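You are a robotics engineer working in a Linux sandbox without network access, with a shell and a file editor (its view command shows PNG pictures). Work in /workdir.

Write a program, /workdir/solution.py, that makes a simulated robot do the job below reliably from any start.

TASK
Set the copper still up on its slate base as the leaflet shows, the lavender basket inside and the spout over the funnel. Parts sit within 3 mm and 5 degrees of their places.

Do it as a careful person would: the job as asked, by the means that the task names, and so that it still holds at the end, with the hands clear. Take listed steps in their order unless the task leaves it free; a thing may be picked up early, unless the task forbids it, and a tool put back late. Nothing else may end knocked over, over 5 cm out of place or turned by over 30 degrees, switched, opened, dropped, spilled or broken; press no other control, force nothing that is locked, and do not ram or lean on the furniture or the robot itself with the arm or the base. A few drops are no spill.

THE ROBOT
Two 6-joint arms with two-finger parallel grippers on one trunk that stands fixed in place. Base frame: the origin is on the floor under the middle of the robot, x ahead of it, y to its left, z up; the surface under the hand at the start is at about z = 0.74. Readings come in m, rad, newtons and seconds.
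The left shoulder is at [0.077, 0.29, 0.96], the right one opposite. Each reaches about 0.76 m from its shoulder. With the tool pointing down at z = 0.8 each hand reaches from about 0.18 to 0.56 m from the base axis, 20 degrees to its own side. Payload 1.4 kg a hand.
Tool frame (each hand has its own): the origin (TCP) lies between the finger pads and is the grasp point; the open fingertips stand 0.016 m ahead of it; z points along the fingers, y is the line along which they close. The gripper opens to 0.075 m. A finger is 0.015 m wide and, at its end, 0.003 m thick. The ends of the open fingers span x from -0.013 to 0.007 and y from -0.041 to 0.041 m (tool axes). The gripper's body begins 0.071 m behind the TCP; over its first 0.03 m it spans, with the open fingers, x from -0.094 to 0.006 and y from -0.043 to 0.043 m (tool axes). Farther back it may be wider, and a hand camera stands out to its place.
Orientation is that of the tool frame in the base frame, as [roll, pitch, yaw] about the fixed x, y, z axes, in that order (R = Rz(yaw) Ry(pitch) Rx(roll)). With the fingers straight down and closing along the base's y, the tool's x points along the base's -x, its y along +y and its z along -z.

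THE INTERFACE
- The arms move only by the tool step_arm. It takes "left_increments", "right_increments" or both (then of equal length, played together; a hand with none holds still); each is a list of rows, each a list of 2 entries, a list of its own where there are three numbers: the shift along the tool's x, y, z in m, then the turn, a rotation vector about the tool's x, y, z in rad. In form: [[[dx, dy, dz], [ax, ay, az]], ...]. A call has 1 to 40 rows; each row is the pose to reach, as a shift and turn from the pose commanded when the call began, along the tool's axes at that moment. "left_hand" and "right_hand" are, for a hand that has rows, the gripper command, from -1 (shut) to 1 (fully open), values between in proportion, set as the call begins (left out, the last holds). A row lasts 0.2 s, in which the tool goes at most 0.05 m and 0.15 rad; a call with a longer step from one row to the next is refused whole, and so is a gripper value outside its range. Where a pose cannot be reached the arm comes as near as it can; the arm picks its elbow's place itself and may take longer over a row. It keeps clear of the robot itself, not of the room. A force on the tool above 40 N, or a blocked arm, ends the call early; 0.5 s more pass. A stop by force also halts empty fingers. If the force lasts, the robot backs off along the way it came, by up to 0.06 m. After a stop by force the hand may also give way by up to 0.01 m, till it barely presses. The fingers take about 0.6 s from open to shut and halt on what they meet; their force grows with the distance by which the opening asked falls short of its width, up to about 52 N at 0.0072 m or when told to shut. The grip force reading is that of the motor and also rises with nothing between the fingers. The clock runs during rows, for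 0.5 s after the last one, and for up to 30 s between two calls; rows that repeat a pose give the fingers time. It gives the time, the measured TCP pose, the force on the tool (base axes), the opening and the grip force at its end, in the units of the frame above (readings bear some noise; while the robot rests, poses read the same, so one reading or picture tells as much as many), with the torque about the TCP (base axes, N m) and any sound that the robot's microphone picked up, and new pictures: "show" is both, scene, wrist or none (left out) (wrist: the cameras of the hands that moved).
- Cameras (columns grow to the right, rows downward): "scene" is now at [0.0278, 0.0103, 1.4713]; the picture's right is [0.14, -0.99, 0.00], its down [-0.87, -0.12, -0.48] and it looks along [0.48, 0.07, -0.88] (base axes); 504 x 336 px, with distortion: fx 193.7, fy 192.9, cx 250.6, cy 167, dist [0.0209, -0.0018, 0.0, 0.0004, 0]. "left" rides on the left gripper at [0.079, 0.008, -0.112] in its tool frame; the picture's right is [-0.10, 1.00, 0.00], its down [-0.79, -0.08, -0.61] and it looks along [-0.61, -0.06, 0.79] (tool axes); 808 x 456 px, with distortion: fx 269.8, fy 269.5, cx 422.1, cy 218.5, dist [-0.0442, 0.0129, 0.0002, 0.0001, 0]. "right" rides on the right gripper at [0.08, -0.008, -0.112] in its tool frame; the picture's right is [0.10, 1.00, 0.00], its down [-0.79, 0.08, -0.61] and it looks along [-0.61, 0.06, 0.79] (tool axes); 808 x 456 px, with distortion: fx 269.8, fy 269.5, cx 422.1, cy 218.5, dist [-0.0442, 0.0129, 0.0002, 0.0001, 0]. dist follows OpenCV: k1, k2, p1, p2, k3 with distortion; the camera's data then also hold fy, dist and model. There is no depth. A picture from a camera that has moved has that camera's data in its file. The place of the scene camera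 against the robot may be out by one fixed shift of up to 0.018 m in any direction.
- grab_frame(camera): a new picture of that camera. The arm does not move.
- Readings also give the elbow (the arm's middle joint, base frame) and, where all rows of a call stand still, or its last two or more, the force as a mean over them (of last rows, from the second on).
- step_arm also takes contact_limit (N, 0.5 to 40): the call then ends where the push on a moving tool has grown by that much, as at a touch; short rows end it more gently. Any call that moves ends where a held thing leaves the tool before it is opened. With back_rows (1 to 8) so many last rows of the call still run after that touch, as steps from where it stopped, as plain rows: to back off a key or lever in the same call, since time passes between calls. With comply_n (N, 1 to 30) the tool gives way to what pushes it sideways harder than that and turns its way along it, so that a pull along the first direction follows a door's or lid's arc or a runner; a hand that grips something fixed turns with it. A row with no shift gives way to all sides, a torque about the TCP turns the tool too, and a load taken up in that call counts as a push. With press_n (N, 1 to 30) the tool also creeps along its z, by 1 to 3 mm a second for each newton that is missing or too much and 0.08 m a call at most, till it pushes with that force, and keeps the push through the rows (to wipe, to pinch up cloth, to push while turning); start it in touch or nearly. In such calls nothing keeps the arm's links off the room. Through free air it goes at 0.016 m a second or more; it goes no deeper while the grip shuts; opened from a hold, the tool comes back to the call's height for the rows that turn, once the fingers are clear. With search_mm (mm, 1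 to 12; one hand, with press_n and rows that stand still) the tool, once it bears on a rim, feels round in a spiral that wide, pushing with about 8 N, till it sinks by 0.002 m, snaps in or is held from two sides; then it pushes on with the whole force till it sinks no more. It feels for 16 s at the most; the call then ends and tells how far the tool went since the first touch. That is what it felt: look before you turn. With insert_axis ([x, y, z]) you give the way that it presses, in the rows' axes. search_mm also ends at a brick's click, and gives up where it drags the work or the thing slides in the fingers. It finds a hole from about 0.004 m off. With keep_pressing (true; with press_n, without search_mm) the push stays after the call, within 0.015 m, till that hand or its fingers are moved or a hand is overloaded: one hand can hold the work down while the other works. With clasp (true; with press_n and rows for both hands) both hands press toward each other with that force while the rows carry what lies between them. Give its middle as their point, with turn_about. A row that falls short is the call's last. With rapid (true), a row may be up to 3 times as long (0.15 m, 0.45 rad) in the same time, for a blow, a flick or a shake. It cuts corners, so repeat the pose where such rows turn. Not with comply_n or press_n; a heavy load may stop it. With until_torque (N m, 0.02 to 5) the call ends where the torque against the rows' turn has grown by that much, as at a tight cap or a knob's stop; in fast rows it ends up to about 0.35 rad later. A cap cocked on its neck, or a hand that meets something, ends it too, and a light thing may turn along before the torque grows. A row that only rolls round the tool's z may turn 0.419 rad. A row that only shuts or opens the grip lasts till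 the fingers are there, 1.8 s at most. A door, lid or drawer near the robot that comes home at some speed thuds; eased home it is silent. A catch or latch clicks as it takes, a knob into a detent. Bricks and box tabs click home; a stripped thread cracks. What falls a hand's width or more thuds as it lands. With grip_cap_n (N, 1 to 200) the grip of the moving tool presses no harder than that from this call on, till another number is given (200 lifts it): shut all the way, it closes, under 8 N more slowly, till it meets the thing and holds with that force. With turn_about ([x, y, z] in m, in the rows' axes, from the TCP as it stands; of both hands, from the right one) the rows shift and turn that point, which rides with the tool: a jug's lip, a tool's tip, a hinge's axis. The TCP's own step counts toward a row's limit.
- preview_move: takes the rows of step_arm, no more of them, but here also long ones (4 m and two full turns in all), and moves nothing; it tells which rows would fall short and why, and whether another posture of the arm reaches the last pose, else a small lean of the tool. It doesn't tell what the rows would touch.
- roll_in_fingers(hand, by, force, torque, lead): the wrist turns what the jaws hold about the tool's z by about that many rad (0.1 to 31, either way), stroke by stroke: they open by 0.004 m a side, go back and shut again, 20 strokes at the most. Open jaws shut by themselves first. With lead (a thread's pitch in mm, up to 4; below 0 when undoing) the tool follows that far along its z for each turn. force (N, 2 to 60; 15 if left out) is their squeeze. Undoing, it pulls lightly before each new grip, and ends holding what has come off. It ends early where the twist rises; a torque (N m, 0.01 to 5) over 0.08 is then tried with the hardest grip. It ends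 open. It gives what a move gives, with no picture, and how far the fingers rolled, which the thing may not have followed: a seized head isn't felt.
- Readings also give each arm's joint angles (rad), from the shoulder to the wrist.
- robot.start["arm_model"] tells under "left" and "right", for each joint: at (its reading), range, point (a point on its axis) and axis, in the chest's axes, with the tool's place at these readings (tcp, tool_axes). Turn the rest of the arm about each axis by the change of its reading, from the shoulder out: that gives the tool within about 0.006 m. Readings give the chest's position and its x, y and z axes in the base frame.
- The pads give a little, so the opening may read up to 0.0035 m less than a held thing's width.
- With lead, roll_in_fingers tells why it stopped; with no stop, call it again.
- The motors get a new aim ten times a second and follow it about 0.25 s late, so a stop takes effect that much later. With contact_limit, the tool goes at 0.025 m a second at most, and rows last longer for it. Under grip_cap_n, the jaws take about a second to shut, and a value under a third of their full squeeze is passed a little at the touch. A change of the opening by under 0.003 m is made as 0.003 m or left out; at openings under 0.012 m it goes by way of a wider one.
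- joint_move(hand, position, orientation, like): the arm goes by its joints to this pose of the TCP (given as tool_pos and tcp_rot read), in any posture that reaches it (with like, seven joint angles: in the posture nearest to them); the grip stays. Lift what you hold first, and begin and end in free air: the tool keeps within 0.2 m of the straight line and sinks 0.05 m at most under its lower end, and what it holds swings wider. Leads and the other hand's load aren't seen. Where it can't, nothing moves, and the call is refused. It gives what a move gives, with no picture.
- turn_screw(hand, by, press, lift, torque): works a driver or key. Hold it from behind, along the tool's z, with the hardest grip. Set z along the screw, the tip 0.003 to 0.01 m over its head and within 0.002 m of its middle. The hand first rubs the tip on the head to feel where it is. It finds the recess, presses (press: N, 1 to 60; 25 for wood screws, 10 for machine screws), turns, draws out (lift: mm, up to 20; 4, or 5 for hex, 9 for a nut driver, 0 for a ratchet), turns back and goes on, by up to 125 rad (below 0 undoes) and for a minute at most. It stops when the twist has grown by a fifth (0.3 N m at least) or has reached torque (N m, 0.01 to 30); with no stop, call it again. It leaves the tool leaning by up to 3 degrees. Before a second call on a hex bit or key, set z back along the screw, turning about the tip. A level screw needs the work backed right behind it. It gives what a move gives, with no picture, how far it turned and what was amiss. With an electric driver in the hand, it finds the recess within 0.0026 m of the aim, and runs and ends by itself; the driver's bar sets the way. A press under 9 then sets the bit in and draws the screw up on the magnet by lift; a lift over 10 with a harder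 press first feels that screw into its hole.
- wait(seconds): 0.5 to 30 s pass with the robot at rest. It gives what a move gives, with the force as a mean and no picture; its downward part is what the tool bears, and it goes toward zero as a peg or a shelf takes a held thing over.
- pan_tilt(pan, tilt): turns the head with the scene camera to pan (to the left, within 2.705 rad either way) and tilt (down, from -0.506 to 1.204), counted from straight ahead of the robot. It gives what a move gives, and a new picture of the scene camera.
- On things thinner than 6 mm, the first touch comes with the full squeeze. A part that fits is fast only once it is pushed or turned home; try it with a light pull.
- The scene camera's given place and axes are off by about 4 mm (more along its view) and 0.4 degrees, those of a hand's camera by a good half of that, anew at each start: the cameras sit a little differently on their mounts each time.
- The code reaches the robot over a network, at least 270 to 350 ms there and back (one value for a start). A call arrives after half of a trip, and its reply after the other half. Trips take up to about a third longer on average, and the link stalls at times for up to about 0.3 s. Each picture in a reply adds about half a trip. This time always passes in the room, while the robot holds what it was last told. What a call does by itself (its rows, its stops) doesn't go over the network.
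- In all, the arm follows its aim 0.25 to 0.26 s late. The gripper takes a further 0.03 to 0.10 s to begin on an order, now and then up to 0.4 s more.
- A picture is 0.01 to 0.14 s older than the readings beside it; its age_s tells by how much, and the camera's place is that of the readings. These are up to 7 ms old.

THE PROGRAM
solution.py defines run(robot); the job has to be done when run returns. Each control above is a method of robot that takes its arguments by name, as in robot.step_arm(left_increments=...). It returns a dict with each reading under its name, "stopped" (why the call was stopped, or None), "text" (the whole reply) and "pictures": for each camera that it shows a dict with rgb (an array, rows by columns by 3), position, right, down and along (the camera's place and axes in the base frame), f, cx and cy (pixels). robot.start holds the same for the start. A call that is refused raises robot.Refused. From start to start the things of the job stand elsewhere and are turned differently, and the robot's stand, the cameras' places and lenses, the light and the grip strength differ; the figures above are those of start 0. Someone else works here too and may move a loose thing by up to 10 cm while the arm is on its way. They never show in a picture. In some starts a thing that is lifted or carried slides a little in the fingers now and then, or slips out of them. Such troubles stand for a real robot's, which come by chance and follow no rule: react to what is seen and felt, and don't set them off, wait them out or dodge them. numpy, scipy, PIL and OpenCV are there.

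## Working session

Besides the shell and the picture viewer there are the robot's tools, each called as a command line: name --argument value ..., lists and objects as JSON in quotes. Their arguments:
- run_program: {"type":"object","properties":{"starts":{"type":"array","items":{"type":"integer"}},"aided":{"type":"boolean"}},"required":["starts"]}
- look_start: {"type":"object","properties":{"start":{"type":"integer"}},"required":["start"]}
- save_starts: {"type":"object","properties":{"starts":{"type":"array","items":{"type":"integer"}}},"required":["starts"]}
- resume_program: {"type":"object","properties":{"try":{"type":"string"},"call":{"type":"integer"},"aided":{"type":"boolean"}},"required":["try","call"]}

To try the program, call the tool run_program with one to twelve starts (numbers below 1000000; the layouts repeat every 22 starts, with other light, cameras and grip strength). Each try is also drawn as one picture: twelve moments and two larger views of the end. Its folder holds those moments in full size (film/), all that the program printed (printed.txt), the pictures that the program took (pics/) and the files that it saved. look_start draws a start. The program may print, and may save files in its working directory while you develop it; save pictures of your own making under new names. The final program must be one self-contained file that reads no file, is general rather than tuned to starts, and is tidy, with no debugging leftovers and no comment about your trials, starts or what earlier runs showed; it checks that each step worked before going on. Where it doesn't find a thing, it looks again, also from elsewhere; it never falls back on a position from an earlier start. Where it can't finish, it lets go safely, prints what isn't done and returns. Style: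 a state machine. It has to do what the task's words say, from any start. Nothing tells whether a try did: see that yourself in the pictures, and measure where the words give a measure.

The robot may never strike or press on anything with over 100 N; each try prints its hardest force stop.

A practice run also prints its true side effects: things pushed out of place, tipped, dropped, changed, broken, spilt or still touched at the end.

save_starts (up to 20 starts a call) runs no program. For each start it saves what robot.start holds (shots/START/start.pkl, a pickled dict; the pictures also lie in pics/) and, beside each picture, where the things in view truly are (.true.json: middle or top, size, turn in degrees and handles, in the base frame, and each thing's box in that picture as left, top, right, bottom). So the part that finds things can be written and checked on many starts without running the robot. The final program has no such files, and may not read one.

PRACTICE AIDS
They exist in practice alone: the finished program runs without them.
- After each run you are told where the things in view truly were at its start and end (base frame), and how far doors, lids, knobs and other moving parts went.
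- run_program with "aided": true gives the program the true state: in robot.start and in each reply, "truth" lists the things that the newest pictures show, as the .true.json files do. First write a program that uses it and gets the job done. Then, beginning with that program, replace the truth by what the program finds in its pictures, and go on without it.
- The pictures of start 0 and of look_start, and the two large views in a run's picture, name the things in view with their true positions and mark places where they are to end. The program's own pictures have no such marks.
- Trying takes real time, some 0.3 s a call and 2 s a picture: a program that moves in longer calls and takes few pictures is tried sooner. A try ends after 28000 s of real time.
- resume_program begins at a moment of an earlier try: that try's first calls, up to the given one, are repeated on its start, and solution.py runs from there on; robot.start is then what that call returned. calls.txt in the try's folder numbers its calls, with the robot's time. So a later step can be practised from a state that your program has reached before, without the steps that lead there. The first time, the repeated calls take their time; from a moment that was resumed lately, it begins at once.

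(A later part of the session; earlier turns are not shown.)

```bash
cd /workdir && cat src/50*
```

```text
# ---------------------------------------------------------------- finding things

TONES = {  # brightness, redness and blueness against the table: their means and spreads
    "copper": ((-0.7, 0.46, -0.32), (0.7, 0.15, 0.27)), "brass": ((-0.65, 0.19, -0.6), (0.7, 0.11, 0.24)),
    "iron": ((-1.4, 0, 0.1), (0.42, 0.12, 0.17)), "slate": ((-0.52, -0.1, 0.16), (0.28, 0.055, 0.075)),
    "glass": ((-0.42, -0.29, 0.42), (0.35, 0.14, 0.15)), "lavender": ((-0.5, 0.13, 0.66), (0.4, 0.09, 0.18)),
    "white": ((-0.25, -0.03, 0.14), (0.6, 0.06, 0.065)), "navy": ((-0.6, -0.07, 0.3), (0.5, 0.09, 0.12)),
    "oak": ((-0.3, 0.13, -0.17), (0.45, 0.055, 0.075)), "paper": ((-0.5, -0.1, 0.2), (0.5, 0.08, 0.09)),
    "table": ((-0.15, 0.01, 0.0), (0.45, 0.05, 0.055))}
TONED_LIKE = {"steel": "white", "cork": "oak"}
FIXTURES = ("base", "block")
ROUND = ("burner", "boiler", "basket", "dome", "flask", "funnel", "thermometer")
NEARLY_ROUND = ("wide stand", "tall stand", "pot")
LARGE = ("block", "boiler", "pot", "dome", "wide stand", "tall stand", "burner", "basket", "flask")
SMALL = ("pipe", "thermometer", "funnel")
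LONG = ("block", "pipe", "thermometer")
TABLE_AREA = ((0.1, -0.58), (0.88, 0.74))


def likeness(tones, stuff):
    mean, spread = np.float32(TONES[TONED_LIKE.get(stuff, stuff)])
    return np.exp(-0.5 * np.square((tones - mean) / spread) @ np.ones(3, np.float32))


def lying(mesh, R, height=TABLE_Z):
    """The mesh turned by R, its centre over the origin and its lowest point at a height."""
    return pose(R, (*-(R @ mesh.centre)[:2], height - (mesh.corners @ R[2]).min()))


@functools.cache
def resting_rolls(name):
    """The rolls about its x axis at which a thing can rest on the table, the likeliest first."""
    if name in FIXTURES:
        return [0.0]
    if name == "pipe":
        return [91 * DEG, -91 * DEG]
    mesh, rolls = MESHES[name], np.arange(181 if name == "funnel" else 150) * DEG
    height = -((mesh.corners - mesh.mass_centre)[:, 1:] @ (np.sin(rolls), np.cos(rolls))).min(0)
    stable = rolls[(height == ndimage.minimum_filter1d(height, 11)) & (rolls != 149 * DEG)]
    stable = list(stable) + [-roll for roll in stable if name == "pot" and roll > 0]
    return sorted(stable, key=abs)[name == "thermometer":]


def likely_rolls(name):
    """The resting rolls, and those of the pipe when it leans on something."""
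    return resting_rolls(name) + [roll * DEG for roll in (0, 60, -60, 30, -30) if name == "pipe"]


def levelled(name, M):
    """The same pose; a round part that leans is spun so that its x axis is level."""
    if name in ROUND and np.hypot(*M[2, :2]) > 0.05:
        return M @ pose(rot_z(heading(M[2, :2]) - np.pi / 2))
    return M


class Volume:
    """For each stuff and each point of a grid over the table: the share of the views that show it there."""

    CELL, LEVEL, LEVELS = 4 * MM, 9 * MM, 11
    LOW_CLUTTER = 0.085

    def __init__(self, views=(), obstacles=()):
        (x0, y0), (x1, y1) = TABLE_AREA
        self.origin = np.array([x0, y0, TABLE_Z + 3 * MM])
        self.shape = (self.LEVELS, int((x1 - x0) / self.CELL), int((y1 - y0) / self.CELL))
        level, row, column = np.indices(self.shape).reshape(3, -1)
        self.points = np.float32(self.origin + np.column_stack([row * self.CELL, column * self.CELL, level * self.LEVEL]))
        self.coarse = np.ravel_multi_index((level - level % 2, row - row % 2, column - column % 2), self.shape)
        self.places = self.points[:self.shape[1] * self.shape[2], :2]
        self.sums = {stuff: np.zeros(self.shape, np.float32) for stuff in TONES}
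        self.total = np.full(self.shape, 0.3, np.float32)
        self.on_table, self.barred = np.ones(self.shape[1:], bool), np.zeros(self.shape[1:], bool)
        for view in views:
            self.add(view, obstacles)

    def add(self, view, obstacles):
        uv, seen = map(np.concatenate, zip(*map(view.sees, np.array_split(self.points, 24))))
        tested = seen & (self.coarse == np.arange(len(seen)))
        tested[tested] = ~in_sight(view.eye, self.points[tested], obstacles)
        seen = np.flatnonzero(seen & ~tested[self.coarse])
        weight = np.minimum(0.3 ** 2 / np.square(self.points[seen] - np.float32(view.eye)).sum(1), 1)
        tones = view.tones(uv[seen])
        self.total.ravel()[seen] += weight
        for stuff, sums in self.sums.items():
            sums.ravel()[seen] += weight * likeness(tones, stuff)

    def share(self, stuff):
        return self.sums[stuff] / self.total

    def table_edges(self):
        """The x of the table's near edge and the y of its right edge."""
        bare, (xs, ys) = self.share("table")[0], self.places.T.reshape((2,) + self.shape[1:])
        xs, ys = xs[:, 0], ys[0]
        near = xs[np.argmax(np.percentile(bare[:, (ys > -0.15) & (ys < 0.5)], 70, axis=1) > 0.5)]
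        along = np.percentile(bare[(xs > near + 0.01) & (xs < near + 0.45)], 80, axis=0)
        step = ndimage.gaussian_filter1d(along, 1.5, order=1) * (ndimage.minimum_filter1d(along, 9) < 0.55)
        beyond = np.maximum.accumulate(ndimage.uniform_filter1d(along, 7)) < 0.65
        return near, ys[np.argmax(step * ndimage.maximum_filter1d(beyond, 9))]

    def keep_to_table(self, near, right):
        self.on_table = (self.places > (near - 15 * MM, right - 15 * MM)).all(1).reshape(self.shape[1:])

    def footprint(self, mesh, M, margin=8 * MM):
        near = np.flatnonzero(np.linalg.norm(self.places - apply(M, mesh.centre)[:2], axis=1) < mesh.radius)
        free = np.ones(self.shape[1:], bool)
        free.ravel()[near] = np.isnan(mesh.tops(M, self.places[near])[0])
        return (ndimage.distance_transform_edt(free) * self.CELL <= margin) & ~free.all()

    def large_things(self, world):
        """The cells under large things other than the known ones."""
        covered = (self.share("table")[0] < 0.25) & self.on_table
        for thing in world.things.values():
            if thing.pose is not None:
                covered &= ~self.footprint(thing.mesh, thing.pose, (20 if thing.name in SMALL else 8) * MM)
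        return ndimage.binary_opening(covered, np.ones((15, 15)))

    def clutter(self, covered):
        """The heights of large things that are no parts: sheets at the back lean away, the rest are low."""
        labels, rows = ndimage.label(covered)[0], np.arange(self.shape[1])[:, None]
        behind = covered & np.isin(labels, labels[-12:])
        front = ndimage.median_filter(np.where(behind.any(0), behind.argmax(0), len(rows)), 45)
        paper = (self.share("paper")[0] * ((rows >= front) & (rows < front + 15))).sum(0) / 15
        front = np.where(ndimage.grey_closing(paper, 25) > 0.2, front, len(rows))
        depth = np.maximum(rows + 1 - ndimage.minimum_filter1d(front, 3), 0) * self.CELL
        return np.maximum(np.minimum(1.9 * depth, 0.28), self.LOW_CLUTTER * (covered & ~behind))

    def probes(self, mesh, M):
        """Points in a thing's faces and on the table beside it, each with a stuff to look for and a weight."""
        random = np.random.default_rng(0)
        shown = mesh.area * np.clip(mesh.normal @ M[2, :3] + 0.8, 0, 1)
        face = random.choice(len(shown), 1500, p=shown / shown.sum())
        mix = random.dirichlet(np.ones(4) / 2, len(face))
        points = apply(M, np.einsum("nk,nkd->nd", mix, mesh.quads[face]) - 1.5 * MM * mesh.normal[face])
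        stuff = np.array([TONED_LIKE.get(s, s) for s in mesh.stuff[face]])
        usable = (points[:, 2] < self.origin[2] + self.LEVELS * self.LEVEL) & np.isin(stuff, list(TONES))
        kinds, counts = np.unique(stuff[usable], return_counts=True)
        bearing = random.uniform(0, 2 * np.pi, len(points))
        beside = (points[:, :2] + 16 * MM * np.column_stack([np.cos(bearing), np.sin(bearing)]))[usable]
        beside = beside[np.isnan(mesh.tops(M, beside)[0]) & (cKDTree(points[:, :2]).query(beside)[0] > 7 * MM)]
        probes = []
        for kind, weight in zip(kinds, counts ** 0.7 / (counts ** 0.7).sum()):
            inner = points[usable & (stuff == kind)][:int(80 * weight) + 3]
            outer = random.permutation(beside)[:int(40 * weight) + 3]
            for sought, within, without in ((kind, 1.0, -0.6), ("table", -0.5, 0.4)):
                probes += [(p[:2], p[2], sought, within * weight / len(inner)) for p in inner]
                probes += [(p, TABLE_Z, sought, without * weight / len(outer)) for p in outer]
        return probes

    def peaks(self, mesh, M, yaws, count):
        """The places where a thing, resting as M and turned to one of the yaws, best matches the colours."""
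        probes = self.probes(mesh, M)
        pad = int(max(np.linalg.norm(probe[0]) for probe in probes) / self.CELL) + 2
        shares = {stuff: np.where(self.barred, np.float32(0.5 * (stuff == "table")), self.share(stuff))
                  for stuff in {probe[2] for probe in probes}}
        padded = {stuff: np.pad(share, ((0, 0), (pad, pad), (pad, pad)), "edge") for stuff, share in shares.items()}
        scores = np.repeat(np.float32((self.on_table & ~self.barred) - 1.0)[None], len(yaws), 0)
        for score, yaw in zip(scores, yaws):
            R = rot_z(yaw)[:2, :2] / self.CELL
            for xy, z, stuff, weight in probes:
                i, j = np.round(R @ xy).astype(int) + pad
                level = min(max(round((z - self.origin[2]) / self.LEVEL), 0), self.LEVELS - 1)
                score += np.float32(weight) * padded[stuff][level, i:i + self.shape[1], j:j + self.shape[2]]
        found = []
        for _ in range(count):
            k, i, j = np.unravel_index(scores.argmax(), scores.shape)
            found.append((scores[k, i, j], pose(rot_z(yaws[k]), (*self.origin[:2] + (i * self.CELL, j * self.CELL), 0)) @ M))
            scores[np.abs(wrap(yaws - yaws[k])) < 35 * DEG, max(i - 4, 0):i + 5, max(j - 4, 0):j + 5] = -1
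        return found


def candidates(volume, name, rolls, heights=(TABLE_Z,)):
    """Likely poses of a thing: the best of each way of resting first, then the others."""
    mesh, found = MESHES[name], []
    for roll, height in itertools.product(rolls, heights):
        standing = abs(np.sin(roll)) < 0.01
        span = 1 if standing and name in ROUND + ("pot",) else 90 if standing and "stand" in name else 360
        yaws = np.arange(0, span, 6 if mesh.radius > 0.08 else 15) * DEG
        peaks = volume.peaks(mesh, lying(mesh, rot_x(roll), height), yaws, 6)
        found += [(score - 0.04 * rank, M) for rank, (score, M) in enumerate(peaks)]
    yield from [M for _, M in sorted(found, key=lambda entry: -entry[0])][:16]


def racked(world, name):
    """The poses in which a small part may stand in the holes of the oak block."""
    block = world.things["block"].pose
    if block is None or name not in SMALL:
        return []
    if name == "pipe":
        return [block @ shift(HOLES[0] * MM - 0.14, 0, 0.045)]
    return [block @ shift(x * MM, 0, 0.006) for x in HOLES]


def askew(name, seat):
    """The poses of a part on its seat: straight, and caught on the rim to each side."""
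    tilt = min(np.arctan2(SEATS[name].depth, MESHES[name].radius), 25 * DEG)
    lean = shift(z=SEATS[name].depth / 2) @ pose(rot_y(tilt))
    return [seat] + [seat @ pose(rot_z(yaw)) @ lean @ pose(rot_z(-yaw)) for yaw in np.arange(6) * np.pi / 3]


def best_views(world, views, name, M, count):
    """The views that show most of a thing, and from nearest by."""
    corners, obstacles = MESHES[name].corners, world.obstacles(but=name)
    points, worth = apply(M, corners[::len(corners) // 40 + 1]), []
    for view in views:
        seen = in_sight(view.eye, points[view.sees(points)[1]], obstacles).sum() / len(points)
        worth.append(seen ** 2 / np.linalg.norm(view.eye - points.mean(0)))
    return [views[k] for k in np.argsort(worth)[::-1][:count] if worth[k] > 0.1]


def colour_match(world, views, name):
    """How well the pixels just within a thing's rim have the tones of its stuffs."""
    values = []
    for view in views:
        outline = world.outline(view, name)
        tones = view.tones(outline.uv - 1.7 * outline.normal)
        for stuff in set(outline.stuff) & (set(TONES) | set(TONED_LIKE)):
            values += list(likeness(tones[outline.rim & (outline.stuff == stuff)], stuff))
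    return np.mean(values) if values else 0.0


def best_spin(world, views, name, spins):
    """Of some turns of a nearly round thing about its axis, the one that puts its legs or its spout on edges."""
    thing, merits = world.things[name], np.zeros(len(spins))
    for k, view in itertools.product(range(len(spins)), views):
        outline = world.outline(view, name, world.in_room(thing, view) @ pose(rot_z(spins[k])))
        if len(outline.only(~outline.round)):
            within, beside = (likeness(view.tones(outline.uv + step * outline.normal), outline.stuff[0]) for step in (-1.5, 2))
            merits[k] += (1 / (1 + (view.distance_to_edge(outline.uv, outline.normal) / 1.5) ** 2) - 0.4 + within - beside).sum()
    return spins[merits.argmax()] if merits.max() > 3 else 0.0


def shows_spout(eyes):
    """Whether eyes in the pot's frame see the spout; not from its side, where a turn moves it along the sight."""
    return (unit(eyes[..., :2])[..., 0] > -0.3) & (np.abs(unit(eyes - (0.06, 0, 0.02))[..., 1]) < 0.72)


def shows_spin(world, view, name):
    """Whether a view can tell a small turn of a nearly round thing."""
    eye = apply(inverse(world.in_room(world.things[name], view)), view.eye)
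    return name in NEARLY_ROUND and np.linalg.norm(eye) < 0.34 and (name != "pot" or shows_spout(eye))


def settle(world, name, slack=3 * MM, topple=4 * DEG):
    """Sets a thing down at its fitted pose, firmly if it rests on the table in one of its usual ways."""
    mesh, M = MESHES[name], levelled(name, world.things[name].pose)
    low = apply(M, mesh.corners)[:, 2].min() - TABLE_Z
    for roll in resting_rolls(name):
        if name in FIXTURES or (angle_between(M[2, :3], rot_x(roll)[2]) < topple and abs(low) < 3 * MM):
            M = shift(*apply(M, mesh.centre)[:2]) @ lying(mesh, rot_z(heading(M[:3, 0])) @ rot_x(roll))
            tip = (0.1 if abs(np.sin(roll)) < 0.01 else 0.7) * DEG
            return world.put(name, M, [slack, slack, 0.3 * MM, tip, tip, 10 * DEG], about=mesh.centre)
    world.put(name, M, [slack] * 3 + [10 * DEG] * 3, about=mesh.centre)


def end_for_end(name, M):
    """The pose of a long thing that covers the same place the other way round."""
    axis, point = ((0.142, 0, 0.99), np.array([73, 0, 15.5]) * MM) if name == "pipe" else (M[2, :3], MESHES[name].centre)
    return M @ shift(*point) @ pose(turn(np.pi * unit(np.array(axis)))) @ shift(*-point)


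def locate(world, views, name, poses):
    """Tries poses for a thing against the views, and keeps the best one if it is good enough."""
    def attempt(M):
        chosen = best_views(world, views, name, M, 5)
        if not chosen:
            return 0.0, M
        world.put(name, M, spread, about=mesh.centre)
        world.fit(chosen, [name], (3, 2), search=True)
        share, count = world.support(chosen, name)
        result = share * min(1, count / 40) + 0.5 * colour_match(world, chosen, name), world.things[name].pose
        world.restore(before)
        return result

    mesh, before, best = MESHES[name], world.snapshot(), (0.0, np.eye(4))
    spread = [5 * MM, 5 * MM, 0.3 * MM, 0.1 * DEG, 0.1 * DEG, 4 * DEG] if name in FIXTURES else \
        [3.5 * MM, 3.5 * MM, 3 * MM, 6 * DEG, 6 * DEG, (4 if mesh.radius > 0.08 else 12) * DEG]
    for tried, M in enumerate(poses):
        best = max(best, attempt(M), key=lambda entry: entry[0])
        if best[0] > 1.0 and tried >= 2 or best[0] > 1.15:
            break
    for _ in range(2):
        if 0.5 < best[0] < 1.15:
            others = [best[1], end_for_end(name, best[1])][:1 + (name in LONG)]
            best = max(best, *map(attempt, others), key=lambda entry: entry[0])
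    if best[0] < (0.72 if name in FIXTURES else 0.8):
        return False
    world.things[name].pose, world.things[name].holder = best[1], None
    chosen = best_views(world, views, name, best[1], 8)
    if name in NEARLY_ROUND:
        spin = best_spin(world, chosen[:6], name, np.arange(0, 360 if name == "pot" else 90, 3) * DEG)
        world.things[name].pose = best[1] @ pose(rot_z(spin))
    settle(world, name)
    world.fit(chosen, [name], (3, 2, 1.5))
    return True


def locate_base(world, views):
    """Finds the base in pictures of arms that are not yet calibrated, and calibrates them on it."""
    before, best = world.snapshot(), (0.0, None)
    for M in candidates(Volume(views), "base", [0.0]):
        for M in (M, M @ pose(rot_z(np.pi))):
            world.put("base", M, [10 * MM, 10 * MM, 0.3 * MM, 0.1 * DEG, 0.1 * DEG, 3.5 * DEG])
            chosen = best_views(world, views, "base", M, 4)
            merit = sum(align(world, view, ["base"], 0.7) for view in chosen) / 4
            if merit > best[0]:
                best = merit, world.snapshot(), chosen
            world.restore(before)
        if best[0] > 0.8:
            break
    if best[0] < 0.4:
        return False
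    world.restore(best[1])
    left = [view for view in best_views(world, views, "base", world.things["base"].pose, len(views)) if view not in best[2]]
    for _ in range(2):
        left = [view for view in left if not align(world, view, ["base"], 0.7)]
    return True


def fit_afresh(world, views):
    """One fit of both arms and all known things to all views, free of the order in which they were found."""
    names = world.known()
    world.covariance = linalg.block_diag(world.first_covariance, *(np.diag(Calibration.PLAY ** 2) for _ in world.views))
    for name in names:
        settle(world, name, 0.2)
    moved = [arm.values - arm.USUAL for arm in world.arms.values()] + [np.zeros(6 * len(MESHES))] + [v.play for v in world.views]
    world.fit(views, names, (3, 2, 2, 1.5), fingers=True, moved=np.concatenate(moved))


def align(world, view, names, least):
    """Fits one view to known things. Gives the share of their rims on edges, or 0 and no change below the least."""
    before = world.snapshot()
    world.fit([view], names, search=True)
    shares, counts = np.transpose([world.support([view], name) for name in names])
    share = shares @ counts / max(counts.sum(), 40)
    if share < least:
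        world.restore(before)
    return share if share >= least else 0.0


def misfits(world, view, name):
    share, count = world.support([view], name)
    return count >= 30 and share < 0.5


def gone(world, view, name):
    """Whether a good part of a thing should show, and does not even by its colour."""
    return world.support([view], name)[1] >= 50 and colour_match(world, [view], name) < 0.4


def refit(world, views, name):
    """Fits one thing by itself, with ever more slack while it fits poorly. Tells whether it was found."""
    thing, before = world.things[name], world.snapshot()
    best, looseness = (-1.0,), np.repeat([2.2 * MM, 4 * DEG], 3)
    if thing.holder is None and apply(thing.pose, thing.mesh.corners)[:, 2].min() < TABLE_Z + 3 * MM:
        looseness[2:5] /= 10
    for slack in (0, 1, 2.5):
        world.restore(before)
        if slack:
            world.put(name, thing.pose, slack * looseness, thing.holder, thing.mesh.centre)
        world.fit(views, [name], search=True)
        spin = best_spin(world, [view for view in views if shows_spin(world, view, name)], name, np.arange(-30, 31, 1.5) * DEG)
        if abs(spin) > 2 * DEG:
            spread = [0.7 * MM] * 3 + [0.7 * DEG, 0.7 * DEG, 2 * DEG]
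            world.put(name, thing.pose @ pose(rot_z(spin)), spread, thing.holder, thing.mesh.centre)
            world.fit(views, [name], (2, 1.5))
        share, count = world.support(views, name)
        if count < 30 and not slack:
            return True
        merit = share * min(1, count / 30) - 0.14 * (slack > 0)
        if merit > best[0]:
            best = merit, world.snapshot()
        if best[0] > 0.75:
            break
    found = best[0] > 0.48
    world.restore(best[1] if found else before)
    return found
```

```bash
cd /workdir && cat src/40*
```

```text
# ---------------------------------------------------------------- pictures and the fit of outlines

BEARINGS = 8
PLANES = np.float32([[1 / 3, 1.2, 0], [1 / 3, -1.2, 1.2], [1 / 3, 0, -1.2]])  # from red, green and blue
TONE_PLANES = np.float32([[1 / 3, 1, 0], [1 / 3, -1, -1], [1 / 3, 0, 1]])


def tool_pose(reply, hand):
    R = Rotation.from_euler("xyz", reply[hand + "_tcp_rot"]).as_matrix()
    return pose(R, reply[hand + "_tool_pos"])


def sample(image, uv, method=cv2.INTER_LINEAR):
    """The image's values at pixel places (..., 2)."""
    flat = np.asarray(uv, np.float32).reshape(-1, 2)
    padded = np.vstack([flat, np.zeros((-len(flat) % 1024 + 1024, 2), np.float32)]).reshape(-1, 1024, 2)
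    values = cv2.remap(image, padded, None, method, borderMode=cv2.BORDER_REPLICATE)
    return values.reshape((-1,) + image.shape[2:])[:len(flat)].reshape(uv.shape[:-1] + image.shape[2:])


class View:
    """One picture of a hand camera, with the arm's state when it was taken."""

    def __init__(self, calibration, picture, q, gap):
        self.calibration, self.hand, self.q, self.gap = calibration, calibration.hand, q, gap
        self.rgb = picture["rgb"]
        self.focal = np.array([picture["f"], picture.get("fy", picture["f"])])
        self.middle = np.array([picture["cx"], picture["cy"]])
        self.distortion = picture.get("dist", np.zeros(5))
        self.play = np.zeros(6)
        self.update()
        self.clear = self.clear_of_gripper()
        self.distances = self.edge_distances()
        self.soft, self.table_tones = cv2.GaussianBlur(self.rgb, (0, 0), 0.6), np.float32(0)
        self.table_tones = self.tones_of_table()

    def update(self):
        self.frames = self.calibration.frames(self.q, self.play)
        self.tool = self.frames[-1]
        self.camera = self.tool @ self.calibration.mount()
        self.eye = self.camera[:3, 3]

    def project(self, points):
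        """Pixel places of points of the room, and whether they fall into the picture."""
        local = (points - self.eye) @ self.camera[:3, :3]
        xy = np.clip(local[..., :2] / np.maximum(local[..., 2:], 1e-3), -2.2, 2.2)
        k1, k2, p1, p2, k3 = self.distortion
        x, y = xy[..., 0], xy[..., 1]
        r2 = x * x + y * y
        radial = 1 + r2 * (k1 + r2 * (k2 + r2 * k3))
        u = (x * radial + 2 * p1 * x * y + p2 * (r2 + 2 * x * x)) * self.focal[0] + self.middle[0]
        v = (y * radial + p1 * (r2 + 2 * y * y) + 2 * p2 * x * y) * self.focal[1] + self.middle[1]
        rows, columns = self.rgb.shape[:2]
        inside = (local[..., 2] > 0.02) & (u > 3) & (u < columns - 4) & (v > 3) & (v < rows - 4)
        return np.stack([u, v], -1), inside

    def gripper(self):
        """The meshes of the hand's two fingers and its body, with their poses."""
        return [(mesh, self.tool @ shift(y=side * self.gap / 2)) for side, mesh in FINGERS.items()] + [(PALM, self.tool)]

    def clear_of_gripper(self):
        """A mask of the pixels that the hand's own body and fingers leave free."""
        mask = np.ones(self.rgb.shape[:2], np.uint8)
        for mesh, M in self.gripper():
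            for quad in self.project(apply(M, mesh.quads))[0]:
                cv2.fillConvexPoly(mask, quad.round().astype(np.int32), 0)
        return cv2.erode(mask, np.ones((7, 7), np.uint8))

    def tones(self, uv):
        """Brightness, redness and blueness at pixel places as logarithms, with the table top's own at zero."""
        return np.log(sample(self.soft, uv) + np.float32(8)) @ TONE_PLANES - self.table_tones

    def tones_of_table(self):
        uv, seen = self.sees(np.mgrid[0.18:0.62:0.008, -0.25:0.55:0.008, TABLE_Z:1].reshape(3, -1).T)
        table = self.tones(uv[seen] if seen.sum() > 100 else np.argwhere(self.clear.T)[::50])
        low, high = np.percentile(table[:, 0], (45, 90))
        return np.median(table[(table[:, 0] >= low) & (table[:, 0] <= high)], 0)

    def edge_distances(self):
        """One picture below the other for each bearing: quarter pixels to the nearest edge of that bearing."""
        smooth = cv2.GaussianBlur(self.rgb @ PLANES, (0, 0), 0.8)
        du, dv = (cv2.Sobel(smooth, cv2.CV_32F, k, 1 - k) / 8 for k in (1, 0))
        uu, vv, uv = (du * du).sum(2), (dv * dv).sum(2), (du * dv).sum(2)
        bearing = np.arctan2(2 * uv, uu - vv) / 2
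        strength = 1000 * np.sqrt(uu + vv) / (smooth[..., 0] + 30)
        edges = cv2.Canny(*((strength * f(bearing)).astype(np.int16) for f in (np.cos, np.sin)), 30, 55, L2gradient=True)
        edges = (edges > 0) & (self.clear > 0)
        steps = bearing / np.pi * BEARINGS
        others = [~edges | (np.abs((steps - k + BEARINGS / 2) % BEARINGS - BEARINGS / 2) > 0.9) for k in range(BEARINGS)]
        distances = [cv2.distanceTransform(mask.astype(np.uint8), cv2.DIST_L2, 3) for mask in others]
        return np.minimum(4 * np.vstack(distances), 255).astype(np.uint8)

    def distance_to_edge(self, uv, normal):
        rows = self.rgb.shape[0]
        bearing = np.round(np.arctan2(normal[:, 1], normal[:, 0]) / np.pi * BEARINGS) % BEARINGS
        places = np.stack([uv[..., 0], np.clip(uv[..., 1], 0, rows - 1) + np.float32(rows * bearing)], -1)
        return sample(self.distances, places, cv2.INTER_NEAREST) / np.float32(4)

    def sees(self, points):
        uv, inside = self.project(points)
        return uv, inside & (sample(self.clear, uv, cv2.INTER_NEAREST) > 0)

    def edges_across(self, uv, normal, reach):
        """The strongest edges on short lines across an outline: their offsets (px) and contrasts."""
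        steps = np.arange(-reach - 1, reach + 1.25, 0.5)
        tangent = normal[:, ::-1] * (1, -1)
        lines = uv[:, None] + steps[:, None] * normal[:, None]
        profile = sum(sample(self.rgb, lines + k * tangent[:, None], cv2.INTER_CUBIC) @ PLANES for k in (-1, 0, 1)) / 3
        slope = np.linalg.norm(profile[:, 3:] - profile[:, :-3], axis=2)
        a, b, c = slope[:, :-2], slope[:, 1:-1], slope[:, 2:]
        peak = (b > a) & (b >= c)
        offset = steps[1:-4] + 0.75 + peak * 0.25 * (a - c) / np.minimum(a - 2 * b + c, -1e-6)
        contrast = peak * b / ((profile[:, 4:-1, 0] + profile[:, 1:-4, 0]) / 2 + 30)
        best = np.argsort(-contrast, axis=1)[:, :4]
        return np.take_along_axis(offset, best, 1), np.take_along_axis(contrast, best, 1)


def behind_deck(eyes, points):
    """Whether the robot's own deck hides points from eyes above it."""
    ahead, down = DECK_FRONT + 8 * MM - eyes[..., 0], eyes[..., 2] - DECK_TOP
    return (ahead > 0) & (down * (points - eyes)[..., 0] < ahead * (eyes - points)[..., 2])


def in_sight(eye, points, obstacles):
    """Which points are behind none of some meshes at their poses."""
    seen, points = ~behind_deck(eye, points), points + 2 * MM * unit(eye - points)
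    for mesh, M in obstacles:
        back = inverse(M)
        seen[seen] = mesh.cast(apply(back, eye), apply(back, points[seen]))[0] > 1
    return seen


class Outline:
    """What a view should show of a mesh at a pose."""

    def __init__(self, view, mesh, M, others=(), spacing=3.0, masked=True):
        points, normal, rim, face = mesh.outline(apply(inverse(M), view.eye), spacing / view.focal[0])
        points, normal = apply(M, points), normal @ M[:3, :3].T
        uv, seen = view.sees(points) if masked else view.project(points)
        seen[seen] = in_sight(view.eye, points[seen], others)
        self.points, self.uv, self.rim, self.stuff = points[seen], uv[seen], rim[seen], mesh.stuff[face[seen]]
        normal, self.round = normal[seen], mesh.round[face[seen]]
        along = unit(np.cross(self.points - view.eye, normal))
        self.normal = unit(view.project(self.points + 1e-4 * along)[0] - self.uv)[:, ::-1] * (1, -1)
        gain = ((view.project(self.points + 1e-4 * normal)[0] - self.uv) * self.normal).sum(1) / 1e-4
        self.normal *= np.sign(gain)[:, None]
        pull = normal * np.abs(gain)[:, None]
        facet_moment = self.round * (np.cross(self.points - M[:3, 3], pull) @ M[:3, 2])
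        self.wrench = np.hstack([pull, np.cross(self.points, pull) - np.outer(facet_moment, M[:3, 2])])

    def __len__(self):
        return len(self.uv)

    def only(self, chosen):
        for field in ("points", "uv", "rim", "round", "stuff", "normal", "wrench"):
            setattr(self, field, getattr(self, field)[chosen])
        return self

    def flow(self, view):
        """How the pixels move with each part of a twist."""
        ways = [np.broadcast_to(axis, self.points.shape) for axis in (X, Y, Z)]
        ways += [np.cross(axis, self.points) for axis in (X, Y, Z)]
        return np.stack([(view.project(self.points + 1e-4 * way)[0] - self.uv) / 1e-4 for way in ways], -1)

    def match(self, view, reach):
        """For each point, the offset of the likeliest edge and a weight for it."""
        offset, contrast = view.edges_across(self.uv, self.normal, reach)
        merit = np.clip(contrast - 0.04, 0, 0.25) ** 1.5 * np.exp(-0.5 * (2.5 * offset / reach) ** 2)
        best = merit.argmax(1)[:, None]
        offset, merit = np.take_along_axis(offset, best, 1)[:, 0], np.take_along_axis(merit, best, 1)[:, 0]
        return offset, merit / (merit + 0.008) / (1 + (3 * offset / reach) ** 2) * np.where(self.rim, 1, 0.6)


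def finger_outlines(view):
    fingers = view.gripper()[:2]
    outlines = [Outline(view, *finger, [other], masked=False) for finger, other in zip(fingers, fingers[::-1])]
    return [o.only(o.rim & (apply(inverse(view.tool), o.points)[:, 2] > -44 * MM)) for o in outlines]


def twists_about(point, R=np.eye(3)):
    """Columns: shifts along, and turns about, the axes R set at a point."""
    return np.block([[R, np.cross(point, R.T).T], [np.zeros((3, 3)), R]])


class Thing:
    """A thing's pose is in the room's frame, or in the tool frame of the hand that holds it."""

    def __init__(self, name, mesh, slot):
        self.name, self.mesh, self.slot = name, mesh, slice(slot, slot + 6)
        self.pose, self.holder = None, None

    def centre(self):
        return apply(self.pose, self.mesh.centre)


class World:
    """All that is estimated, with one covariance: both arms' calibrations, the things' poses and some views' play."""

    EDGE_NOISE = 0.5
    FREE_POINTS = 30
    DRIFT = 0.08 * MM

    def __init__(self):
        size = len(Calibration.SPREAD)
        self.arms = {hand: Calibration(hand) for hand in HANDS}
        self.arm_slot = {hand: slice(k * size, (k + 1) * size) for k, hand in enumerate(HANDS)}
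        self.things = {name: Thing(name, mesh, 2 * size + 6 * k) for k, (name, mesh) in enumerate(MESHES.items())}
        self.first_covariance = np.diag(np.r_[Calibration.SPREAD, Calibration.SPREAD, np.ones(6 * len(MESHES))] ** 2)
        seats = np.r_[16:22, size + 16:size + 22]
        self.first_covariance[np.ix_(seats, seats)] += np.tile(np.diag(Calibration.TRUNK_SPREAD ** 2), (2, 2))
        self.covariance = self.first_covariance.copy()
        self.tools, self.views = {}, []
        self.steady = None  # a view whose hand holds still with its load while the other one moves

    def play_slot(self, view):
        first = len(self.first_covariance) + 6 * self.views.index(view)
        return slice(first, first + 6)

    def admit(self, view, earlier=()):
        """Makes a new view's play one of the unknowns, and drops that of all others but some earlier ones."""
        kept = [each for each in self.views if each in earlier]
        index = np.r_[(slice(len(self.first_covariance)), *map(self.play_slot, kept))]
        self.covariance = linalg.block_diag(self.covariance[np.ix_(index, index)], np.diag(Calibration.PLAY ** 2))
        self.views = kept + [view]
        return view

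    def put(self, name, M, spread, holder=None, about=(0, 0, 0)):
        """Sets a thing's pose afresh. The spread is of shifts, and of turns about a point of its mesh."""
        thing = self.things[name]
        thing.pose, thing.holder = M.copy(), holder
        self.covariance[thing.slot, :] = self.covariance[:, thing.slot] = 0
        ways = twists_about(M[:3, :3] @ about) * spread
        self.covariance[thing.slot, thing.slot] = ways @ ways.T

    def age(self):
        """Lets all estimates grow a little less sure."""
        for slot in self.arm_slot.values():
            self.covariance[slot, slot] += np.diag(np.square(0.015 * Calibration.SPREAD))
        self.jolt(self.things, self.DRIFT)

    def jolt(self, names, spread):
        """Allows for things having been pushed a little along the table."""
        for name in names:
            slot = self.things[name].slot
            self.covariance[slot, slot] += np.diag(np.square(spread * np.array([1, 1, 0.3, 2, 2, 6])))

    def known(self):
        return [name for name, thing in self.things.items() if thing.pose is not None]

    def bearer(self, thing, view):
        """The view that tells where the hand stands that holds a thing, or None."""
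        return next((each for each in (view, self.steady) if each is not None and each.hand == thing.holder), None)

    def in_room(self, thing, view=None):
        if thing.holder is None:
            return thing.pose
        bearer = self.bearer(thing, view)
        return (self.tools[thing.holder] if bearer is None else bearer.tool) @ thing.pose

    def obstacles(self, view=None, but=None):
        hand = [] if self.steady in (None, view) else self.steady.gripper()
        return hand + [(thing.mesh, self.in_room(thing, view)) for thing in self.things.values()
                       if thing.pose is not None and thing.name != but]

    def outline(self, view, name, M=None, spacing=3.0):
        thing = self.things[name]
        return Outline(view, thing.mesh, self.in_room(thing, view) if M is None else M, self.obstacles(view, name), spacing)

    def snapshot(self):
        return ({hand: arm.values.copy() for hand, arm in self.arms.items()}, self.covariance.copy(),
                {name: (None if t.pose is None else t.pose.copy(), t.holder) for name, t in self.things.items()},
                {view: view.play.copy() for view in self.views})

    def restore(self, snapshot):
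        values, covariance, poses, plays = snapshot
        self.covariance, self.views = covariance.copy(), list(plays)
        for hand in HANDS:
            self.arms[hand].values = values[hand].copy()
        for name, (M, holder) in poses.items():
            self.things[name].pose, self.things[name].holder = None if M is None else M.copy(), holder
        for view, play in plays.items():
            view.play[:] = play
            view.update()

    def motions(self, view):
        """How the tool and the camera of a view move with each unknown."""
        slot, twists = self.arm_slot[view.hand].start, joint_twists(view.frames)
        tool = np.zeros((6, len(self.covariance)))
        tool[:, slot:slot + 6], tool[:, self.play_slot(view)] = twists + view.calibration.seat_twists(), twists
        tool[:, slot + 6:slot + 10] = (twists * view.calibration.torques(view.frames))[:, 1:5]
        tool[:, slot + 16:slot + 22] = twists_about(Calibration.CHEST)
        camera = tool.copy()
        camera[:, slot + 10:slot + 16] = twists_about(view.eye, view.camera[:3, :3])
        return tool, camera

    def search(self, views, names):
        """A coarse step for all estimates: tries many within their spread and keeps the best on the edges."""
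        count = len(self.covariance)
        root, seen = np.linalg.cholesky(self.covariance), []
        for view in views:
            camera = self.motions(view)[1]
            for outline, motion in filter(None, (self.relative_motion(view, name, camera, 3) for name in names)):
                if len(outline) >= 8:
                    seen.append((view, outline, motion @ root))
        if not seen:
            return np.zeros(count)
        total = sum(len(outline) for _, outline, _ in seen)
        seen = [(view, outline.only(slice(None, None, total // 400 + 1)), motion) for view, outline, motion in seen]
        flows = [outline.flow(view) @ motion for view, outline, motion in seen]
        stacked = np.concatenate(flows).reshape(-1, count)
        power, ways = np.linalg.eigh(stacked.T @ stacked / (len(stacked) / 2))
        ways, pixels = ways[:, power > 0.3], np.sqrt(power[power > 0.3])
        if not len(pixels):
            return np.zeros(count)
        flows = [np.float32(flow @ ways).reshape(-1, len(pixels)).T for flow in flows]
        random = np.random.default_rng(0)
        tries = random.normal(0, 1.3, (int(np.clip(20 * np.prod(np.maximum(pixels / 2, 1)), 300, 4000)), len(pixels)))
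        blur = max(2.0, pixels.max() / 3)
        while True:
            score = -0.004 * (tries ** 2).sum(1)
            for (view, outline, _), flow in zip(seen, flows):
                uv = np.float32(outline.uv) + (np.float32(tries) @ flow).reshape(len(tries), -1, 2)
                near = 1 / (1 + (view.distance_to_edge(uv, outline.normal) / blur) ** 2)
                score += near @ np.where(outline.rim, 1, 0.6) / (len(stacked) / 2)
            best = tries[np.argsort(-score)[:max(5, len(tries) // 40)]]
            if blur < 1.2:
                return root @ ways @ best[0]
            blur *= 0.75
            tries = np.vstack([best, np.repeat(best, 24, 0)])
            tries[len(best):] += random.normal(0, 1, tries[len(best):].shape) * np.minimum(0.7, 0.8 * blur / pixels)

    def fit(self, views, names, reaches=(4, 3, 2, 1.5), fingers=False, search=False, moved=0.0):
        """Moves all estimates so that the named things' outlines lie on edges in the views.

        They may begin by having moved away from the middle of their spread.
        """
        prior, moved = np.linalg.inv(self.covariance), moved + np.zeros(len(self.covariance))
        if search:
            moved += self.advance(self.search(views, names))
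        for reach in reaches:
            normal, pull = prior.copy(), -prior @ moved
            for view in views:
                tool, camera = self.motions(view)
                seen = [self.relative_motion(view, name, camera, reach) for name in names]
                if fingers:
                    seen += [(outline, tool - camera) for outline in finger_outlines(view)]
                for outline, motion in filter(None, seen):
                    if len(outline) < 8:
                        continue
                    offset, weight = outline.match(view, reach)
                    weight *= min(1, self.FREE_POINTS / (weight.sum() + 1e-9)) / max(self.EDGE_NOISE, reach / 6) ** 2
                    weighted = outline.wrench.T * weight
                    normal += motion.T @ (weighted @ outline.wrench) @ motion
                    pull += motion.T @ (weighted @ offset)
            moved += self.advance(np.linalg.solve(normal, pull))
        self.covariance = np.linalg.inv(normal)

    def relative_motion(self, view, name, camera, reach):
        """A thing's outline in a view, and how it moves against the camera with each unknown."""
        thing = self.things[name]
        bearer = self.bearer(thing, view)
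        if thing.pose is None or (thing.holder is not None and bearer is None):
            return None
        M = self.in_room(thing, view)
        if not view.project(apply(M, thing.mesh.corners[::7]))[1].any():
            return None
        if thing.holder is None:
            motion = -camera
            motion[:, thing.slot] = twists_about(M[:3, 3])
        else:
            motion = self.motions(bearer)[0] - camera
            motion[:, thing.slot] = twists_about(M[:3, 3], bearer.tool[:3, :3])
        return self.outline(view, name, M, max(2.5, reach)), motion

    def advance(self, step):
        for hand in HANDS:
            self.arms[hand].values += step[self.arm_slot[hand]]
        for thing in self.things.values():
            if thing.pose is not None:
                thing.pose = nudged(thing.pose, step[thing.slot])
        for view in self.views:
            view.play += step[self.play_slot(view)]
            view.update()
        return step

    def support(self, views, name, M=None):
        """The share of a thing's visible rim that lies on an edge, and how many rim points are visible."""
        good = total = 0
        for view in views:
            outline = self.outline(view, name, M)
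            if len(outline):
                offset, contrast = view.edges_across(outline.uv, outline.normal, 2)
                good += (((np.abs(offset) < 1.0) & (contrast > 0.07)).any(1) & outline.rim).sum()
                total += outline.rim.sum()
        return good / max(total, 1), total
```

```bash
cd /workdir && cat src/10* | sed -n 60,122p; cat rp; cat dev/replay.py 2>/dev/null | head -60; ./lg 026_start99 250 275
```

```text
        torque[:link + 1] += (np.r_[weight, np.cross(apply(frames[link], centre), weight)] @ twists)[:link + 1]
    return torque


class Calibration:
    """How an arm truly stands against its readings.

    The values are joint offsets (6), sag per torque (4), the camera's seat (6) and the trunk's (6).
    The play is what the latest picture showed beyond these.
    """

    USUAL = np.r_[np.array([0, 0.5, -0.58, 0.3, 0, 0, 0.04, 0.03, 0.5, 1.36]) * DEG,
                  [0] * 8, -1.8 * MM, 0, -0.8 * DEG, 0]
    SPREAD = np.r_[np.array([0.5, 0.35, 0.4, 2.8, 1.7, 3.3, 0.02, 0.02, 0.1, 0.12]) * DEG,
                   np.array([1.6, 1.6, 4.2]) * MM, [0.22 * DEG] * 3, [1.4 * MM] * 3, [0.07 * DEG] * 3]
    TRUNK_SPREAD = np.array([0, 0, 1.3 * MM, 0.2 * DEG, 0.27 * DEG, 0])
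    PLAY = np.array([0.08, 0.05, 0.06, 0.1, 0.1, 0.12]) * DEG
    CHEST = np.array([0, 0, 0.96])
    ZEROED_AT = np.array([0, 0.25, 1.6, np.pi - 1.85, 0, 0])
    STOP_BEYOND = 0.03

    def __init__(self, hand):
        self.hand = hand
        self.values = self.USUAL.copy()
        self.play = np.zeros(6)
        self.payload = ()

    def torques(self, frames):
        return weight_torques(frames, LINK_MASS + self.payload)

    def error(self, q):
        return self.values[:6] + np.r_[0, self.values[6:10], 0] * self.torques(link_frames(self.hand, q))

    def trunk(self):
        return pose(turn(self.values[19:22]), self.CHEST + self.values[16:19]) @ shift(*-self.CHEST)

    def seat(self):
        """Where the arm of the readings stands: on the trunk, and shifted so that its offsets cancel in one posture."""
        read, true = forward(self.hand, self.ZEROED_AT + np.outer((0, 1), self.values[:6]))[:, :3, 3]
        return self.trunk() @ shift(*read - true)

    def seat_twists(self):
        """Columns: how each joint offset shifts the seat."""
        frames = link_frames(self.hand, self.ZEROED_AT)
        twists = joint_twists(frames)
        return np.vstack([np.cross(frames[-1][:3, 3], twists[3:].T).T - twists[:3], np.zeros((3, 6))])

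    def mount(self):
        return MOUNT[self.hand] @ pose(turn(self.values[13:16]), self.values[10:13])

    def frames(self, q, play):
        """The true link frames at the joint readings q."""
        return self.seat() @ np.array(link_frames(self.hand, q + self.error(q) + play))

    def solve(self, M):
        """The true joint angles for true tool poses, and their margin to the readings' limits and the joints' stops."""
        q, margin = solve_joints(self.hand, inverse(self.seat()) @ M, self.values[:6])
        return q, np.minimum(margin, solve_joints(self.hand, inverse(self.trunk()) @ M)[1] + self.STOP_BEYOND)

    def joints_for(self, M):
        """The joint readings at which the tool truly has the pose M."""
        q = self.solve(M)[0] - self.play
        return q - self.error(q - self.error(q))
#!/bin/bash
cd /workdir; ls -d runs/$1* | sed 's/runs.//' | xargs -P2 -n1 ./py dev/replay.py | sort | cut -c1-250
"""replay.py RUN... : runs the logged pictures through observe again; errors of seated parts and false alarms"""
from surveytest import *
import sol
exec(os.environ.get('PATCH',''))
def replay(run):
    j=offline_job(); w=j.world; last=None; E=[]; notes=[]; B=None
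    for f in sorted(glob.glob(run_dir(run)+'/obs*.pkl')):
        n=int(f[-8:-4]); o=pickle.load(open(f,'rb')); h=o['hand']
        if last is None: w.restore(o['before'])
        else:
            for k,(M,holder) in o['before'][2].items():
                M0,h0=last['after'][2][k]; t=w.things[k]
                if holder!=h0 or (M is None)!=(M0 is None) or (M is not None and np.abs(M-M0).max()>3e-3*(1 if n-last['n']<4 else 1)):
                    t.pose,t.holder=M,holder; w.covariance[t.slot,:]=w.covariance[:,t.slot]=0; w.covariance[t.slot,t.slot]=o['before'][1][t.slot,t.slot]
                    if h0 and not holder and hasattr(w,'jolt'): w.jolt([s for s in SEATS if SEATS[s].cover==k],.6*MM)
        last=dict(o,n=n); w.tools=dict(o['tools']); j.agenda=[(o['name'],0)] if o['name'] in SEATS else []; j.missing={}
        t=[t for t in w.things.values() if t.holder==h]; w.arms[h].payload=((6,MASS[t[0].name],apply(t[0].pose,t[0].mesh.mass_centre)),) if t else ()
        pic=dict(o['pic'],rgb=cv2.imdecode(o['pic']['rgb'],1))
        class A:
            calibration=w.arms[h]
            view=staticmethod(lambda: View(w.arms[h],pic,o['q'],o['gap'])); held=staticmethod(lambda: t[0] if t else None)
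        v=j.observe(A,(),False); T=o['truth']; B=T.get('base',B)
        if j.missing: notes.append('#%d %s'%(n,list(j.missing)))
        if B is None or w.things['base'].pose is None: continue
        Bm=w.things['base'].pose; Bt=up(*B['centre'][:2],heading(Bm[:3,0])/DEG)
        for k in SEATS:
            if k in T and w.things[k].pose is not None and w.things[k].holder is None:
                tr=apply(inverse(Bt),np.array(T[k]['centre'])); e=apply(inverse(Bm),w.things[k].centre())-tr
                if np.linalg.norm(tr-apply(SEATS[k].pose,MESHES[k].centre))<.012:
                    yaw=0 if k in ROUND else (heading(w.things[k].pose[:3,0])/DEG-T[k]['yaw']-45*('stand' in k)+45)%90-45
                    E.append((list(SEATS).index(k),n,*e[:2]*1e3,yaw))
    E=np.array(E); r=np.hypot(E[:,2],E[:,3]); bad=collections.Counter(list(SEATS)[int(k)][:4] for k in E[(r>2)|(abs(E[:,4])>2.5),0])
    print(run,'rms %.2f p99 %.1f'%(np.sqrt((r**2).mean()/2),np.percentile(r,99)),dict(bad),*notes,flush=True); return E
if __name__=='__main__':
    for r in sys.argv[1:]: replay(r)

 #250 l rows 2 [ -2 10 1 -10 -6 4] F [-1 0 1] gap 17.9 miss [-0.1 0.2 0.7] 0.3deg
 #251 l rows 2 [-2 2 1 -2 -7 0] F [0 0 0] gap 17.9 miss [ 0.7 -0.6 -0.8] 0.2deg
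 #252 l rows 2 [ 1 0 1 -7 -2 -1] F [-1 2 0] gap 17.9 miss [-0.8 0.2 0. ] 0.2deg
CENTRE thermometer #252 t=645 
 #253 l rows 1 [ 1 0 1 -7 -2 -1] F [ 0 1 -1] gap 17.9
 OBS #253 therm 0.81/48 d0.1 [] 0.4s
 #254 l rows 2 [ 1 2 2 -10 -1 -4] F [ 0 0 -1] gap 17.9 miss [-0.3 0.2 0.1] 0.2deg
SET_DOWN thermometer #254 t=648 
 #255 l rows 2 [ 0 4 8 -9 2 -3] F [0 0 1] gap 17.9 miss [1.2 0. 2.5] 0.4deg
 #256 l rows 2 [ 1 9 12 -4 3 -2] F [-1 -1 2] gap 17.7 miss [ 2. -1.1 6. ] 1.1deg
RELEASE thermometer #256 t=650 
 #257 l rows 1 [ 2 0 3 8 5 -3] F [0 0 2] gap 24.5
 #258 l rows 1 [-2 -2 1 -9 0 0] F [ 1 0 -2] gap 24.5
 #259 l rows 10 [ -1 2 5 -28 -6 14] F [-1 -2 1] gap 24.5 miss [-1. 1.1 -0.5] 0.6deg
 #260 l rows 1 [ -1 0 6 -15 -5 6] F [-2 -2 2] gap 24.5
 OBS #260 dome 0.89/47 d5.3|pot 0.79/47 d5.1|therm 0.87/39 d3.3 [] 0.6s
CHECK thermometer #260 t=658 
 SITS [-1.3 2.9 -2.4] tilt 0.2 yaw -179.8
 #261 l rows 13 [ -3 1 -2 25 -3 -18] F [-2 1 -1] gap 24.5 miss [travel] 4.9
 FAR #261 4.9
 OBS #261 dome 0.61/70 d1.7|pipe 0.86/85 d1.1|therm 0.91/47 d3.5 [] 0.5s
 #262 l rows 24 [ 0 -4 4 -5 3 3] F [0 0 0] gap 24.5 miss [travel] 0.6
 #263 l rows 1 [ 0 -4 4 -5 3 3] F [1 0 1] gap 24.5
 OBS #263 dome 0.92/114 d4.5|pot 0.59/121 d1.4|therm 0.83/52 d3.2 [] 1.0s
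!! thermometer: it does not sit in its place
RECOVER thermometer #263 t=670 
 #264 l rows 1 [0 0 0 0 1 1] F [0 1 0] gap 24.5
 #265 l rows 1 [0 0 0 0 1 1] F [0 0 0] gap 24.5
PLAN thermometer #265 t=674 
GO_BACK thermometer #265 t=674 
 #266 l rows 15 [ 3 6 -7 8 5 9] F [-1 2 -2] gap 24.5 miss [travel] 1.6
 #267 l rows 1 [ 3 6 -6 8 5 9] F [-2 2 -1] gap 24.5
 OBS #267 pot 0.87/226 d4.8 [] 2.1s
 #268 l rows 11 [-3 -3 0 0 -2 -1] F [ 2 -2 1] gap 24.5 miss [travel] 0.6
 OBS #268 [] 0.6s
PLAN thermometer #268 t=686 
PLAN the still #268 t=686 
INSPECT the still #268 t=686 
 #269 l rows 9 [-1 -5 7 0 6 1] F [ 2 -1 0] gap 24.5 miss [travel] 2.4
 OBS #269 [] 0.4s
 #270 l rows 23 [5 1 0 1 1 0] F [0 0 0] gap 24.5 miss [travel] 1.1
 #271 r rows 19 [ 1 6 -4 1 -7 -2] F [0 0 0] gap 29.3 miss [travel] 0.5
 OBS #271 [] 0.6s
 #272 r rows 19 [-1 8 -6 2 2 5] F [0 0 0] gap 29.3 miss [travel] 1.0
!! The still is set up.
TRUE burn(-1,0,0|0,0) wide(1,1,0|0,0) boil(-1,0,-0|0,0) bask(1,-1,-0|0,0) dome(-2,0,0|0,0) flas(-2,0,0|0,0) funn(-1,0,0|0,0) tall(-2,1,0|0,0) pot(-3,1,0|0,0) pipe(-1,-0,-0|1,0) ther(-2,1,0|0
END
```

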